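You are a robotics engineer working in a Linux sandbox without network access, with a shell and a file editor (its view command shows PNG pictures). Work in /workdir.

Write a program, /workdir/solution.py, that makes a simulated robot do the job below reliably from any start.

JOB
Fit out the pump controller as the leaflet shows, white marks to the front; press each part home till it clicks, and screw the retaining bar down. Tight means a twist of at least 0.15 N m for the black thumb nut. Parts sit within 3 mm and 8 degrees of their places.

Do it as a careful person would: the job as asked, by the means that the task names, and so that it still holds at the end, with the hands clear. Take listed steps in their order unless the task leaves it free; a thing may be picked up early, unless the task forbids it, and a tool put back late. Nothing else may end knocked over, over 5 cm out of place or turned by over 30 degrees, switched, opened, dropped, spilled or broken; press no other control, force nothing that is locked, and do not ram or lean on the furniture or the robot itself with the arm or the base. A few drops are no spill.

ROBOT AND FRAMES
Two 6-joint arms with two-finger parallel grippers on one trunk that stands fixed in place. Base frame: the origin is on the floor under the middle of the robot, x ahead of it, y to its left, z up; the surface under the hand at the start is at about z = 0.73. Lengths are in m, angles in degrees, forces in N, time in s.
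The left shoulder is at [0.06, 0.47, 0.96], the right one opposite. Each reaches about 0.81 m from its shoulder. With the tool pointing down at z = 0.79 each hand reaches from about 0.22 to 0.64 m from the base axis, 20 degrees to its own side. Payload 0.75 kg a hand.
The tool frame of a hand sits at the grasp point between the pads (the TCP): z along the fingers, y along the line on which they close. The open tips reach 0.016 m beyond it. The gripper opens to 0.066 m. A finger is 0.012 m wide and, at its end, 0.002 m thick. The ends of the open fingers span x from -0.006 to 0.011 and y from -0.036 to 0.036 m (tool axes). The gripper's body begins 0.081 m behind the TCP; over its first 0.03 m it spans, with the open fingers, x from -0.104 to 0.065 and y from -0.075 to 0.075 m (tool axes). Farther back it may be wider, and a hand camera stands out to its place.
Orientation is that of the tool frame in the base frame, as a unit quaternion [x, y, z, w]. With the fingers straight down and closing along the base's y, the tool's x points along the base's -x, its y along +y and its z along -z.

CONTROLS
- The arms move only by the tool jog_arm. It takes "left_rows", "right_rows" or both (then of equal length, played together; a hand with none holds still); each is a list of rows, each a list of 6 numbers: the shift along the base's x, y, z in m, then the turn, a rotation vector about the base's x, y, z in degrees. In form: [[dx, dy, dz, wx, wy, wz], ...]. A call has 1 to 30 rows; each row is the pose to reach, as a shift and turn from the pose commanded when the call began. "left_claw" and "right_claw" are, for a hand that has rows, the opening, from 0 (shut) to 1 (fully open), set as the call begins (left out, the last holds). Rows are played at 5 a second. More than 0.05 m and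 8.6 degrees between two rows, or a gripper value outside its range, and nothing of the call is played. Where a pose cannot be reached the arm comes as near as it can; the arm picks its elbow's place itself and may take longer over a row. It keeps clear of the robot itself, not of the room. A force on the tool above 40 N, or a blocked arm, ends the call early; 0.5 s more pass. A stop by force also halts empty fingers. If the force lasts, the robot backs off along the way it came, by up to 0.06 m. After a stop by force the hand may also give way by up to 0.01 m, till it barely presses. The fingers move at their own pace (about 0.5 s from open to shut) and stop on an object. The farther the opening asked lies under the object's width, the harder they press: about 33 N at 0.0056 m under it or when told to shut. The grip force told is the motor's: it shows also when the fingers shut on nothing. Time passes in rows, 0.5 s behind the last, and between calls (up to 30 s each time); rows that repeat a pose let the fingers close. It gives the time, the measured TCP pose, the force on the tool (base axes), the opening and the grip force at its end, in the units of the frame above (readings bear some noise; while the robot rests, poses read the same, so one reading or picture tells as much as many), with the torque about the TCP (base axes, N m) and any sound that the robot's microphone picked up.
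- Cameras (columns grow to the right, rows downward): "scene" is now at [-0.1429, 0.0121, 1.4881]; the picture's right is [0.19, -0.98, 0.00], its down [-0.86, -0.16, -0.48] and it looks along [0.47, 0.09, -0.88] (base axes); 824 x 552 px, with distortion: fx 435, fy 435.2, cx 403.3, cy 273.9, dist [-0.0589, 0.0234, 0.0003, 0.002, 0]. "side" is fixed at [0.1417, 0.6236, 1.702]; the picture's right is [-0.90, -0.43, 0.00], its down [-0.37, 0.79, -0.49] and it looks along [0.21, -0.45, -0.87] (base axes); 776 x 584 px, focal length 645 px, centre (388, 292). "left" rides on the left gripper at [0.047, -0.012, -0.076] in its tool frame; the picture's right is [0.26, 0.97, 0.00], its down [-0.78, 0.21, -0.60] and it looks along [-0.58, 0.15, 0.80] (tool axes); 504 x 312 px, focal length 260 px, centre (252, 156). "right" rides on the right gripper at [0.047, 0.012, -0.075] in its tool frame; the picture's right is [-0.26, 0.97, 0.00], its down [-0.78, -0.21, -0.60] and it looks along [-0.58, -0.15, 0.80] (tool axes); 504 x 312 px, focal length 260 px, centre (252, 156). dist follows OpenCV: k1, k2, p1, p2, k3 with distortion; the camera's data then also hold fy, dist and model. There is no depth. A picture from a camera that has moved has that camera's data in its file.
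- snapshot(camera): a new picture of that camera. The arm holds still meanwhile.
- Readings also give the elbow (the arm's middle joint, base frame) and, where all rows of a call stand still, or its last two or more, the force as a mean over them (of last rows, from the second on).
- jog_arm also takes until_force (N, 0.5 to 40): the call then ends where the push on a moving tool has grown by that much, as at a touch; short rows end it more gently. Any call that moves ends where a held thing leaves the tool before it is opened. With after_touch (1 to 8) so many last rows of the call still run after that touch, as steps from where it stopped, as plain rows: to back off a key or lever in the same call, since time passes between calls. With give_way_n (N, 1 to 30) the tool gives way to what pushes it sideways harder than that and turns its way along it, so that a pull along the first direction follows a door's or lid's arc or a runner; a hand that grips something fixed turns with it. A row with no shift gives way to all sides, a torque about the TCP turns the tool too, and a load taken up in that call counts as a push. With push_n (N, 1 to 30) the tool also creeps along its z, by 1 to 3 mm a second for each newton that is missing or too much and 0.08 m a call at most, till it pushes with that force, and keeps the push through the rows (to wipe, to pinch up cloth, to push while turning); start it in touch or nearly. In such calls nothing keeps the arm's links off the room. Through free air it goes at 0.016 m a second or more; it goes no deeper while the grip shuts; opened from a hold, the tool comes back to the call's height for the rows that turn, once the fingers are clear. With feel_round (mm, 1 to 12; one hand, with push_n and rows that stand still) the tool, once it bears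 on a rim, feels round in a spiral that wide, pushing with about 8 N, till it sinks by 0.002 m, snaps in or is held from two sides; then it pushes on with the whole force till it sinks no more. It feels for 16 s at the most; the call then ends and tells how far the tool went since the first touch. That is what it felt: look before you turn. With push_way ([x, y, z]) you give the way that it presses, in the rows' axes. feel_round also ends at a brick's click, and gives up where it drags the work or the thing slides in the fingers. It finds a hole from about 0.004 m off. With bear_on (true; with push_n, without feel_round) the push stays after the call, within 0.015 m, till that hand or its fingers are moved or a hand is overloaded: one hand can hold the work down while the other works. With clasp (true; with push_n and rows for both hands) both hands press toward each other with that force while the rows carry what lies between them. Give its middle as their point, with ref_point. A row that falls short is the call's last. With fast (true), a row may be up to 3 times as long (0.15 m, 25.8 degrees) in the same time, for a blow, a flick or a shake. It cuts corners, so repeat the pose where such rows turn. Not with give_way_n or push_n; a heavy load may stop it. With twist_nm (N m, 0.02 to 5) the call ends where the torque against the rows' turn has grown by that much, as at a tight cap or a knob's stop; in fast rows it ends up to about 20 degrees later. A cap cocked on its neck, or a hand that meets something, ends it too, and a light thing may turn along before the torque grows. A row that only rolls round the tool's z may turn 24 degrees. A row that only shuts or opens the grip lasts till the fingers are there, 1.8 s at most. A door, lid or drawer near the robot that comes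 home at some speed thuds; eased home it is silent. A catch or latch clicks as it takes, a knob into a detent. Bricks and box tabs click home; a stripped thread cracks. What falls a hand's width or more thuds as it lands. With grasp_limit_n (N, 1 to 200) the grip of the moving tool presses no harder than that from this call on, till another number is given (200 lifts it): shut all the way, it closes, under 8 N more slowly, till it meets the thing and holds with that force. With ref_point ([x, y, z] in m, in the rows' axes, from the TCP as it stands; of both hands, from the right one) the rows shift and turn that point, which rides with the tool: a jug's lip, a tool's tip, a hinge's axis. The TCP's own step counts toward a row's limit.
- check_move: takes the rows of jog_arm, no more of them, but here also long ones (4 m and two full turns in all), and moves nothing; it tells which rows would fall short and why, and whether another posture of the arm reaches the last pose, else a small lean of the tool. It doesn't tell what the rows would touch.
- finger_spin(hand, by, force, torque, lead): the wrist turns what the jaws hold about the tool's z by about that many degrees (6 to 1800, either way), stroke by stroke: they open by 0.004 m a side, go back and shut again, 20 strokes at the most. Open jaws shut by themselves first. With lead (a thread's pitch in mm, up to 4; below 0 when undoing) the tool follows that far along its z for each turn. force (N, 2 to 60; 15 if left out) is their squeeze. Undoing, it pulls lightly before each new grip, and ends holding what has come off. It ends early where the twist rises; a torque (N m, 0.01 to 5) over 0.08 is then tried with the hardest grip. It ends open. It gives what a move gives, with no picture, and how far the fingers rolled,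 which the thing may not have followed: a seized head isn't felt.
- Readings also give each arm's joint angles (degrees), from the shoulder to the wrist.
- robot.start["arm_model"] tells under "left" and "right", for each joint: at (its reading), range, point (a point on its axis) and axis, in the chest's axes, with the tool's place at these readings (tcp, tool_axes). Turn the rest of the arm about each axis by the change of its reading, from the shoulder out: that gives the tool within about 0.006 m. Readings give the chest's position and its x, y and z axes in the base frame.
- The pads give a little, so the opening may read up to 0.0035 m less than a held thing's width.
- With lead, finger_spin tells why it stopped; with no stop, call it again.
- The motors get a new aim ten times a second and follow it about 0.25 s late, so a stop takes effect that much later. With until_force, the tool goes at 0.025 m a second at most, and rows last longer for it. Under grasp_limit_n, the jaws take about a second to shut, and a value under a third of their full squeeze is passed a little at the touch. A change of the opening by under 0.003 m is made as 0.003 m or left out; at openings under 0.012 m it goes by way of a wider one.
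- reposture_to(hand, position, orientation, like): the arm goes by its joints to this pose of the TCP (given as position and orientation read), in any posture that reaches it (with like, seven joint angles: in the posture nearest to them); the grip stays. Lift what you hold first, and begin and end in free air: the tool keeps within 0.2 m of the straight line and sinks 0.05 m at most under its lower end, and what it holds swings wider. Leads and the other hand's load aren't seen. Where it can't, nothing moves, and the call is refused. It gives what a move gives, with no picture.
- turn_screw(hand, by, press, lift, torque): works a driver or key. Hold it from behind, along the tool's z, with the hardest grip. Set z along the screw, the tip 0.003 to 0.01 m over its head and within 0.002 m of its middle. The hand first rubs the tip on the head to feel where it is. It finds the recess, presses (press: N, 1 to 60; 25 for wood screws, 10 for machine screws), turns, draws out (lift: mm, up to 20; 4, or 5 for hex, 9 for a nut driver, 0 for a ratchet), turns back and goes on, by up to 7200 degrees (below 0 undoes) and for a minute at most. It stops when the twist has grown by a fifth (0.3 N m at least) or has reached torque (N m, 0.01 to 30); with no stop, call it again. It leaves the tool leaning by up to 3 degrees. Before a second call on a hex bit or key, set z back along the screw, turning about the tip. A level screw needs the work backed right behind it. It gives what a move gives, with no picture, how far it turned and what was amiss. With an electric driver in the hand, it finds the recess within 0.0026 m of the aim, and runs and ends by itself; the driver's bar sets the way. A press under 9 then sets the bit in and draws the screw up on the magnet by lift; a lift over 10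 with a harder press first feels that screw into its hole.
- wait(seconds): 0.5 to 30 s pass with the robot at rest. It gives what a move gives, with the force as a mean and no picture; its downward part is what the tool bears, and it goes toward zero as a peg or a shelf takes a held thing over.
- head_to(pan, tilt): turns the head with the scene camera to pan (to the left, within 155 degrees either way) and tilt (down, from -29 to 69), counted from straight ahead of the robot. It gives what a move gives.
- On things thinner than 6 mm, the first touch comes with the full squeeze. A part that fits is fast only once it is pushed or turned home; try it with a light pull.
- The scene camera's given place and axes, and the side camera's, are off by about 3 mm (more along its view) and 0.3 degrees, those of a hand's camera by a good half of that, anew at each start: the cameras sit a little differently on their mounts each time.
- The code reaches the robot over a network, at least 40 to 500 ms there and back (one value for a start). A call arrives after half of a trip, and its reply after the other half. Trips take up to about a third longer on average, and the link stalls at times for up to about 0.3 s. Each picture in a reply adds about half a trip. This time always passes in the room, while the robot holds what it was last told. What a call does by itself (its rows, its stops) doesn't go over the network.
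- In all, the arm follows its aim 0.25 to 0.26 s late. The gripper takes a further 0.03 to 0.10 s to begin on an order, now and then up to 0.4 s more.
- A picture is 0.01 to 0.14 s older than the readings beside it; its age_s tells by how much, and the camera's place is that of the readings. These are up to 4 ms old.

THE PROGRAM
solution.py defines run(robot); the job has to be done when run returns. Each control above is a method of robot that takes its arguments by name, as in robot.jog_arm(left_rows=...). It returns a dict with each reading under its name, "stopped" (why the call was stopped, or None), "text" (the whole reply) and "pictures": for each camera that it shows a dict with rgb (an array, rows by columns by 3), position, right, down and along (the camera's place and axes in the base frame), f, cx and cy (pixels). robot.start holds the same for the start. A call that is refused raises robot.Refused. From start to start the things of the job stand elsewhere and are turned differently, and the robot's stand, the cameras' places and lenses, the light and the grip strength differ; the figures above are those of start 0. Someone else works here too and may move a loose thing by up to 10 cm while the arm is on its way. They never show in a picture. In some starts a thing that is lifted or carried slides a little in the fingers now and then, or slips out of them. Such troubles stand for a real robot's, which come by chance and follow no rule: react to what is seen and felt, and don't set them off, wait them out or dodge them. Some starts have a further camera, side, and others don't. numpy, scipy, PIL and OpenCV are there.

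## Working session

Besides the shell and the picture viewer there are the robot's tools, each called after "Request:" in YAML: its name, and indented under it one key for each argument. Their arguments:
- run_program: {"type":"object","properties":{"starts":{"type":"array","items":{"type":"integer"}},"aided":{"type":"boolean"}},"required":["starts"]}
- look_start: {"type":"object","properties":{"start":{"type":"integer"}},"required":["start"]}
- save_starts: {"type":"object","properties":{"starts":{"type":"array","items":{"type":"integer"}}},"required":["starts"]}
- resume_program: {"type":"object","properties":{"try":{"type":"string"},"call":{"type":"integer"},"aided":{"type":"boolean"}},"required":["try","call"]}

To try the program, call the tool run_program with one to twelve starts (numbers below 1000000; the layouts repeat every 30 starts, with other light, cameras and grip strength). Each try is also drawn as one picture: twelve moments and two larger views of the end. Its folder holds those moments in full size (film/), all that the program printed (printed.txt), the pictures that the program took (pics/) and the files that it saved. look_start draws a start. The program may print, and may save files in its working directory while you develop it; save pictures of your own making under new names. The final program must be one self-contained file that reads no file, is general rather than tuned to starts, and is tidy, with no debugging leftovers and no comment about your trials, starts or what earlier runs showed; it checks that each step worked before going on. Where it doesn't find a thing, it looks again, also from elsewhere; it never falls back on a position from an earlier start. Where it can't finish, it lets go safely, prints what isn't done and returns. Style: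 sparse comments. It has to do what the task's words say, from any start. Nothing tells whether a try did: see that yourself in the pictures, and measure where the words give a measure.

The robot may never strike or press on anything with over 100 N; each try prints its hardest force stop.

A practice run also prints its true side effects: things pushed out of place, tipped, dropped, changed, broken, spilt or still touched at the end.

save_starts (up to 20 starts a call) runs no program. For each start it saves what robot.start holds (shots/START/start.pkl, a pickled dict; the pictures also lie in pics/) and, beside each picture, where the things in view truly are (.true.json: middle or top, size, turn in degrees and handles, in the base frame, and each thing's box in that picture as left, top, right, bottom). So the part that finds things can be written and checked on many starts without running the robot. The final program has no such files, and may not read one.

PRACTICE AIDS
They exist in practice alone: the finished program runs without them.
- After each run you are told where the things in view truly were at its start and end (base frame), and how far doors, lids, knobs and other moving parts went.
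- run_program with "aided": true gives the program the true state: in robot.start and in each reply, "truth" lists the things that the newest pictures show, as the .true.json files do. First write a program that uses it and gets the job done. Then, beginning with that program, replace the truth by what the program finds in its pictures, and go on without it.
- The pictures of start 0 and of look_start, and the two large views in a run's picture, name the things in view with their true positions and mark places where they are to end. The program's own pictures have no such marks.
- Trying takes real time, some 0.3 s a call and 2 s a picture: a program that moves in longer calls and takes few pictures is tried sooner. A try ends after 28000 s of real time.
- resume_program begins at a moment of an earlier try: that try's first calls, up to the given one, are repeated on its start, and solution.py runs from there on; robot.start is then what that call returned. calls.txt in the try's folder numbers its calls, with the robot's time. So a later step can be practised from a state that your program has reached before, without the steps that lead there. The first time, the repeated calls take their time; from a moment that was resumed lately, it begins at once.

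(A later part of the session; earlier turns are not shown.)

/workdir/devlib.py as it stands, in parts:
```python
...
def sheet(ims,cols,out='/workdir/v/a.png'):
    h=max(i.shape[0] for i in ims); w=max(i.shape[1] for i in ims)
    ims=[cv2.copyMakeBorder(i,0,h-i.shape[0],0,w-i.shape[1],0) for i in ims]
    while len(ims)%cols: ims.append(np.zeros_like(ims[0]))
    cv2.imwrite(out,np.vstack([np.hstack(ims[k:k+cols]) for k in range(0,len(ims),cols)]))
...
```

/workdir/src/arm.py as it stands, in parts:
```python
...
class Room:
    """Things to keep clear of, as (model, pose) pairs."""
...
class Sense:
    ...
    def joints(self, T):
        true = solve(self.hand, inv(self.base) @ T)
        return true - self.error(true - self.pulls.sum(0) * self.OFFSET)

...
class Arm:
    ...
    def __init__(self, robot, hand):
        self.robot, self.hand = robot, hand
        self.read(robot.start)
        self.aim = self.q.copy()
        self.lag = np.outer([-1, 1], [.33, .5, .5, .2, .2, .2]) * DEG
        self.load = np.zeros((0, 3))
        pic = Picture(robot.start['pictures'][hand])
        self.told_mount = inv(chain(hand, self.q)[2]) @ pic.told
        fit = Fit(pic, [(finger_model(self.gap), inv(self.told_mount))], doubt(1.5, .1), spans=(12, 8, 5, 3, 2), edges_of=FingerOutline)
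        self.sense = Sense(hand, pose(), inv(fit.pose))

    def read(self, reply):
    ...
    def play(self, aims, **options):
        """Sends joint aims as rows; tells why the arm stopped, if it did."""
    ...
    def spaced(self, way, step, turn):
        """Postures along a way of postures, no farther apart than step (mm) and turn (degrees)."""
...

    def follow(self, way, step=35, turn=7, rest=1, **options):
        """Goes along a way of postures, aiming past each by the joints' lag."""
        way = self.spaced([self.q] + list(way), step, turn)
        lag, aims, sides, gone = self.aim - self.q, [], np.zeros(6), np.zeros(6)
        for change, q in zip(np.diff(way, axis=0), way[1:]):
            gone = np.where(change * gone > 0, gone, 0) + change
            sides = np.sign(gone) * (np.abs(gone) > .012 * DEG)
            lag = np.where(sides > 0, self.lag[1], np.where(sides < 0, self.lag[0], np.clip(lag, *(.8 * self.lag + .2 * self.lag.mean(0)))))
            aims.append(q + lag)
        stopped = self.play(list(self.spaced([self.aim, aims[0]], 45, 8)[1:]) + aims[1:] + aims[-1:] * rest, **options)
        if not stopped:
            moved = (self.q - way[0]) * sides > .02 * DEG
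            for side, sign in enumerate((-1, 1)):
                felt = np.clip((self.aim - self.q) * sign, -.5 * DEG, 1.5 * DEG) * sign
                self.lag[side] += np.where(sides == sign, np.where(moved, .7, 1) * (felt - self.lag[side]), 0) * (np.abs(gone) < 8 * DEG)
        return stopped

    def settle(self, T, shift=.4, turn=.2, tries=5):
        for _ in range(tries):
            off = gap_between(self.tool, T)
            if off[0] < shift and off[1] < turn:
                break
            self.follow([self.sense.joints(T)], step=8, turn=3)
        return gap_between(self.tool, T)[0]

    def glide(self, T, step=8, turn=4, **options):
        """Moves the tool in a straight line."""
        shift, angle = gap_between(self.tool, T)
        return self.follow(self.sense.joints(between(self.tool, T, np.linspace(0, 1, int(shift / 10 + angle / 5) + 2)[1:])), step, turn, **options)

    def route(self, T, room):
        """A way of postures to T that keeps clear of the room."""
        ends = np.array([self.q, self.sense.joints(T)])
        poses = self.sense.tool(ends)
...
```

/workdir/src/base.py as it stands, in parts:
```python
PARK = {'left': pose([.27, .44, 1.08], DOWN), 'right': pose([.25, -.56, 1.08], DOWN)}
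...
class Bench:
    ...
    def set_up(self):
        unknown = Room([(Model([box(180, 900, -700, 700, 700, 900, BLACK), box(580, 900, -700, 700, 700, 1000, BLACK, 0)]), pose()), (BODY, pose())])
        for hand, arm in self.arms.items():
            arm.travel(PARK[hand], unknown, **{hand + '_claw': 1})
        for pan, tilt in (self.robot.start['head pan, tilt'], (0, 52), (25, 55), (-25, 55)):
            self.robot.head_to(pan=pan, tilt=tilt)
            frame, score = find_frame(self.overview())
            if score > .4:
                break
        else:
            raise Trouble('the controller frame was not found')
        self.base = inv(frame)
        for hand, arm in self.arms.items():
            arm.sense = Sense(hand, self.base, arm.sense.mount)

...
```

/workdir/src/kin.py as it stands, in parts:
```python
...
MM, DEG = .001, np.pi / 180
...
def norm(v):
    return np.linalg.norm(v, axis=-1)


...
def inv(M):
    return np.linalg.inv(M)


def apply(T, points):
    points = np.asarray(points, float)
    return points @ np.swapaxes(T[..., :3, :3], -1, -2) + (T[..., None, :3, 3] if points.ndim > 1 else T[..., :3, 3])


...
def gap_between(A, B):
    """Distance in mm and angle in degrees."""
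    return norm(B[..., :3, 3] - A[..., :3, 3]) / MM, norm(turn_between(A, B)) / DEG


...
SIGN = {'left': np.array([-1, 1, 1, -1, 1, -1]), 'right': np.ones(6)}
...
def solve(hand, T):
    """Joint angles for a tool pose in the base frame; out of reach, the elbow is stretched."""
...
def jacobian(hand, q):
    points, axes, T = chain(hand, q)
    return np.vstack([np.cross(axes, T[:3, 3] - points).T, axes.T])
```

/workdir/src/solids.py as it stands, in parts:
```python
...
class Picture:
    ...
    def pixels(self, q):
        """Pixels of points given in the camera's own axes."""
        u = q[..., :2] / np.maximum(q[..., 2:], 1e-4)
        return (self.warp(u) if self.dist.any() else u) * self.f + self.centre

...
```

```bash
cd /workdir && cat > t.py <<'E'
from devlib import *
import glob
O=pickle.load(open(sorted(glob.glob('runs/*/servo.pkl'))[-1],'rb'))
J=jacobian('right',O[0][5]); U=np.array([1000]*3+[57.3]*3)
for v in range(4):
    S=[o for o in O if o[1]==v]; dq=np.array([o[5]-o[3] for o in S])/DEG; lag=np.array([o[4]-o[5] for o in S])/DEG; da=np.array([o[4]-o[2] for o in S])/DEG
    moved=np.abs(dq)>.15; moved[:,3:]=True
    f=np.array([[lag[dq[:,j]<-.15,j].mean(),lag[dq[:,j]>.15,j].mean()] for j in range(6)])
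    res=(lag-np.where(dq>0,f[:,1],f[:,0]))[moved.all(1)]
    print(v,len(res),'tcp',(res*DEG@J.T*U).std(0),'\n',np.corrcoef(res.T).round(1))
    if v==3: print((res*DEG@J.T*U).round(1))
# periodicity of the joint readings
Q=np.array([o[5] for o in O])/DEG; A=np.array([o[4] for o in O])/DEG
for j in range(6):
    st=np.linspace(.08,1.2,4000); m=np.abs(np.exp(2j*np.pi*Q[:,j]/st[:,None]).mean(1)); print(j,st[m.argmax()].round(4),m.max().round(2))
E
python t.py
```

```text
0 29 tcp [0.778 0.611 0.904 0.139 0.119 0.125] 
 [[ 1.  -0.1  0.1 -0.4  0.2  0.5]
 [-0.1  1.  -0.7 -0.   0.3 -0.1]
 [ 0.1 -0.7  1.  -0.2 -0.8  0.1]
 [-0.4 -0.  -0.2  1.   0.1 -0.3]
 [ 0.2  0.3 -0.8  0.1  1.   0. ]
 [ 0.5 -0.1  0.1 -0.3  0.   1. ]]
1 32 tcp [0.591 0.726 0.84  0.107 0.146 0.134] 
 [[ 1.   0.3 -0.2 -0.5 -0.1  0.5]
 [ 0.3  1.  -0.6 -0.1  0.3  0.1]
 [-0.2 -0.6  1.  -0.  -0.6 -0. ]
 [-0.5 -0.1 -0.   1.   0.2 -0.6]
 [-0.1  0.3 -0.6  0.2  1.  -0.3]
 [ 0.5  0.1 -0.  -0.6 -0.3  1. ]]
2 34 tcp [0.463 0.609 0.711 0.104 0.125 0.139] 
 [[ 1.   0.   0.  -0.5 -0.3  0.3]
 [ 0.   1.  -0.6  0.   0.3 -0.2]
 [ 0.  -0.6  1.  -0.1 -0.7  0.1]
 [-0.5  0.  -0.1  1.   0.2 -0.3]
 [-0.3  0.3 -0.7  0.2  1.  -0.4]
 [ 0.3 -0.2  0.1 -0.3 -0.4  1. ]]
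3 34 tcp [0.637 0.555 0.508 0.094 0.09  0.148] 
 [[ 1.  -0.2  0.3 -0.6 -0.3  0.5]
 [-0.2  1.  -0.8  0.1  0.5  0.1]
 [ 0.3 -0.8  1.  -0.3 -0.7  0. ]
 [-0.6  0.1 -0.3  1.   0.3 -0.5]
 [-0.3  0.5 -0.7  0.3  1.   0. ]
 [ 0.5  0.1  0.  -0.5  0.   1. ]]
[[-1.1 -0.1 -0.1 -0.1  0.1  0.1]
 [ 0.5  0.2 -0.3  0.   0.1 -0.2]
 [-0.3 -0.2 -0.2  0.1 -0.1  0.2]
 [-0.8 -0.1 -0.4 -0.1 -0.  -0. ]
 [-0.5 -0.3  0.1  0.  -0.2  0.2]
 [ 0.6  0.7 -0.2 -0.  -0.1  0.1]
 [ 0.  -0.2 -0.   0.1  0.   0.1]
 [ 0.9 -0.3  0.   0.1 -0.1  0.1]
 [ 0.4  0.3  0.   0.  -0.1 -0.2]
 [ 0.6 -0.7  0.  -0.  -0.1  0. ]
 [-1.   0.5 -0.  -0.1  0.   0.1]
 [-0.5 -0.8  0.  -0.1  0.1 -0. ]
 [ 0.2  0.6  0.2  0.1 -0.  -0. ]
 [-0.4 -0.2 -0.5 -0.  -0.2 -0. ]
 [-0.1  0.4  0.6  0.1 -0.   0.1]
 [-0.8 -0.2 -1.8 -0.2  0.  -0. ]
 [-0.4  0.1 -0.9 -0.2 -0.1  0. ]
 [-0.8 -0.3  0.4  0.   0.   0.1]
 [-0.8 -0.3  0.7 -0.1  0.1 -0. ]
 [ 0.5  0.8 -0.4 -0.1  0.   0.1]
 [ 0.2  1.4 -0.4 -0.  -0.1  0.2]
 [ 1.4 -0.5  0.3  0.1  0.   0.1]
 [ 0.1  0.2  0.3 -0.1 -0.  -0.3]
 [-0.2  0.6  0.8  0.3 -0.1  0.3]
 [ 0.9  0.8  0.3  0.1 -0.  -0.2]
 [ 0.2  0.4  0.1  0.   0.1  0.1]
 [-0.1 -0.6 -0.5  0.   0.2  0. ]
 [ 0.2  0.4 -0.1  0.   0.1  0. ]
 [ 0.3  0.   0.1 -0.1 -0.2 -0.3]
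 [-0.6 -0.4  0.6  0.1  0.1 -0.1]
 [ 0.2 -0.2 -0.1  0.1 -0.1  0.2]
 [-0.9 -0.4 -0.1 -0.   0.1 -0.1]
 [ 0.4 -0.1 -1.1 -0.   0.  -0.2]
 [ 1.3 -1.6  0.3 -0.1  0.1 -0.1]]
0 0.0996 0.2
1 0.2595 0.23
2 0.0999 0.32
3 0.0999 0.55
4 0.0999 0.47
5 0.0999 0.73
```

```bash
cd /workdir && python - <<'E'
s=open('src/arm.py').read()
s=s.replace('''        self.aim = self.q.copy()
        self.lag = np.outer([-1, 1], [.33, .5, .5, .2, .2, .2]) * DEG
''','''        self.lag = np.array([[0, -1.05, -.4, 0, 0, 0], [.1, .7, .32, .1, .15, .1]]).T * DEG
        self.lag_spread = np.array([[.1, .3, .3, .1, .2, .1], [.05, .15, .1, .03, .05, .03]]).T[..., None] ** 2 * np.eye(2)
        self.aim = self.q + self.lag[:, 0]
''')
a=s.index('    def follow(self, way'); b=s.index('    def glide(')
s=s[:a]+'''    def follow(self, way, step=35, turn=7, rest=1, **options):
        """Goes along a way of postures. Each joint is aimed past by its sag and, the way it moves, its friction."""
        way = self.spaced([self.q] + list(way), step, turn)
        aims, sides, gone = [], np.zeros(6), np.zeros(6)
        for change, q in zip(np.diff(way, axis=0), way[1:]):
            gone = np.where(change * gone > 0, gone, 0) + change
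            sides = np.sign(gone) * (np.abs(gone) > .04 * DEG)
            aims.append(q + self.lag[:, 0] + sides * self.lag[:, 1])
        stopped = self.play(list(self.spaced([self.aim, aims[0]], 45, 8)[1:]) + aims[1:] + aims[-1:] * rest, **options)
        self.lag_spread[:, 0, 0] += np.array([.1, 1, 1, .3, .5, .1]) * (.001 + min(norm(way[-1] - way[0]), 1) ** 2 * .1)
        if not stopped:
            h = np.c_[np.ones(6), sides] * np.abs(sides)[:, None]
            gain = np.einsum('jab,jb->ja', self.lag_spread, h)
            gain /= (gain * h).sum(1, keepdims=True) + .15 ** 2
            self.lag += gain * np.clip(self.aim - self.q - (self.lag * h).sum(1), -.6 * DEG, .6 * DEG)[:, None]
            self.lag_spread -= np.einsum('ja,jb,jbc->jac', gain, h, self.lag_spread)
        return stopped

    def reposture(self, T):
        """Goes to a tool pose of the base frame in free air; afterwards the commanded pose is known exactly."""
        self.read(self.robot.reposture_to(hand=self.hand, position=T[:3, 3].tolist(), orientation=Rotation.from_matrix(T[:3, :3]).as_quat().tolist(),
                                          like=np.insert(solve(self.hand, T) * SIGN[self.hand] / DEG, 2, 0).tolist()))
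        self.aim = solve(self.hand, T)

    def settle(self, T, within=1., tries=4, weights=(1, 1, 1)):
        """Corrects the pose until it is off by less than `within` mm."""
        for left in range(tries, -1, -1):
            off = norm((self.tool - T)[:3, 3] * weights) / MM
            if not left or (off < within and gap_between(self.tool, T)[1] < .6):
                return off
            self.follow([self.sense.joints(T)], step=8, turn=3)

'''+s[b:]
open('src/arm.py','w').write(s)
s=open('src/base.py').read()
a=s.index("        unknown = Room("); b=s.index("        for pan, tilt in")
s=s[:a]+'''        for hand, arm in self.arms.items():
            arm.reposture(PARK[hand])
'''+s[b:]
open('src/base.py','w').write(s)
E
cat > crops.py <<'E'
from devlib import *
# crops.py pkl word cols size widthmm
P=pickle.load(open(sys.argv[1],'rb')) if ',' not in sys.argv[1] else sum((pickle.load(open(f,'rb')) for f in sys.argv[1].split(',')),[])
ims=[]; S=int(sys.argv[4])
for k,d in enumerate(P):
    if sys.argv[2] not in d['tag']: continue
    p=Picture(d); c=d['c'] if 'c' in d else np.array(eval(d['tag'])); q=apply(inv(d['place']),c); u=p.pixels(q); s=S/(float(sys.argv[5])*MM*260/q[2])
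    im=cv2.warpAffine(np.ascontiguousarray(p.rgb[...,::-1]),np.array([[-s,0,S/2+s*u[0]],[0,-s,S/2+s*u[1]]]),(S,S),flags=cv2.INTER_CUBIC)
    cv2.putText(im,f'{k} '+d['tag'],(4,14),0,.45,(0,255,255),1); ims.append(im)
sheet(ims,int(sys.argv[3]))
E
python crops.py runs/006_start0/pics.pkl,runs/006_start9/pics.pkl terminal 4 400 60
```

```text
(no output)
```

View /workdir/v/a.png

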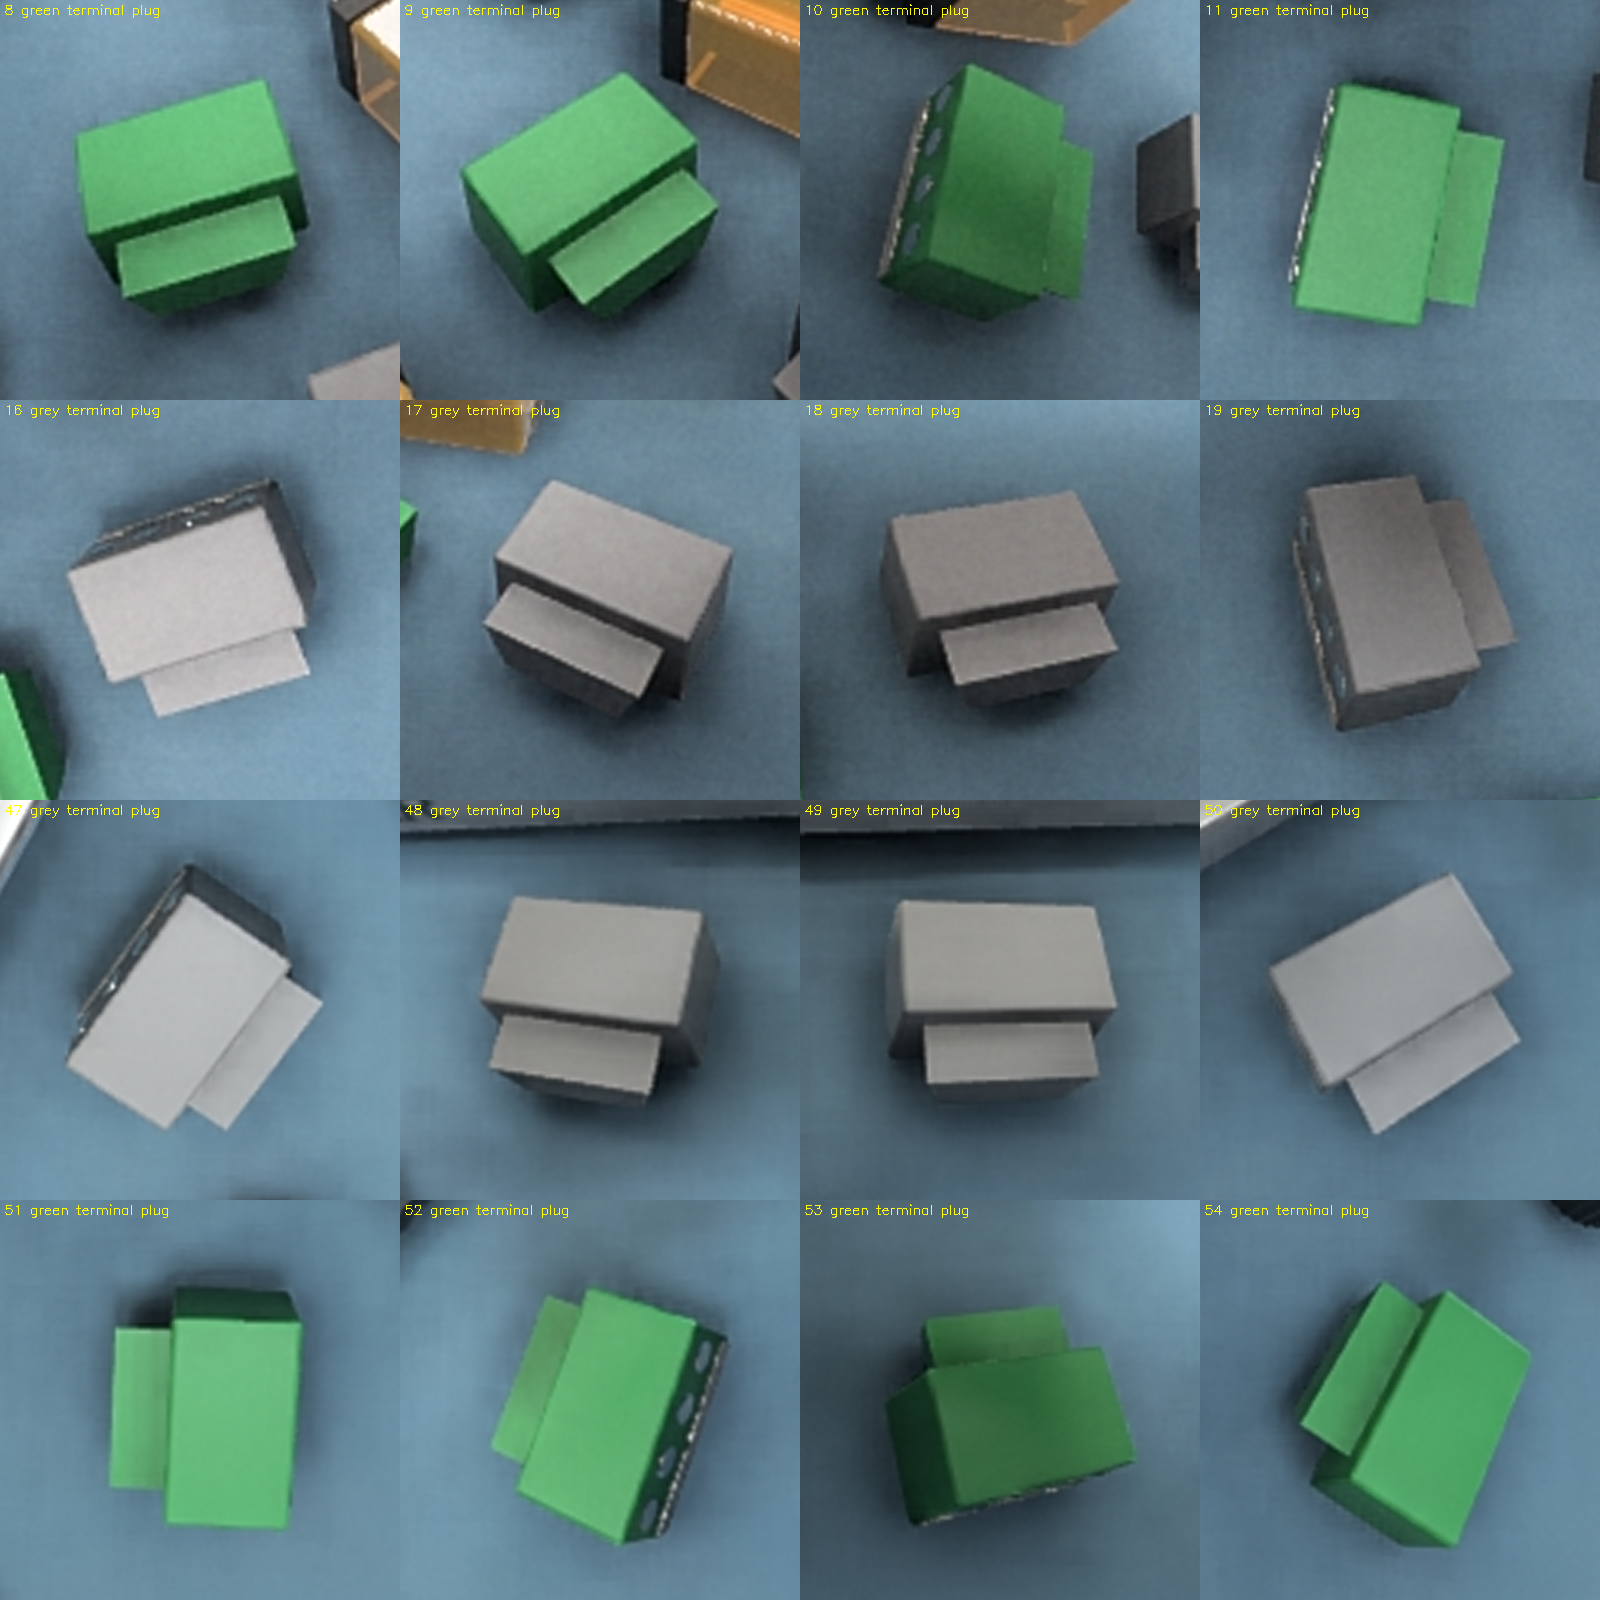

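```bash
cd /workdir && python crops.py runs/006_start0/pics.pkl,runs/006_start9/pics.pkl relay 4 400 75 && cp v/a.png v/b.png && python crops.py runs/006_start0/pics.pkl,runs/006_start9/pics.pkl supply 4 450 120
```

```text
(no output)
```

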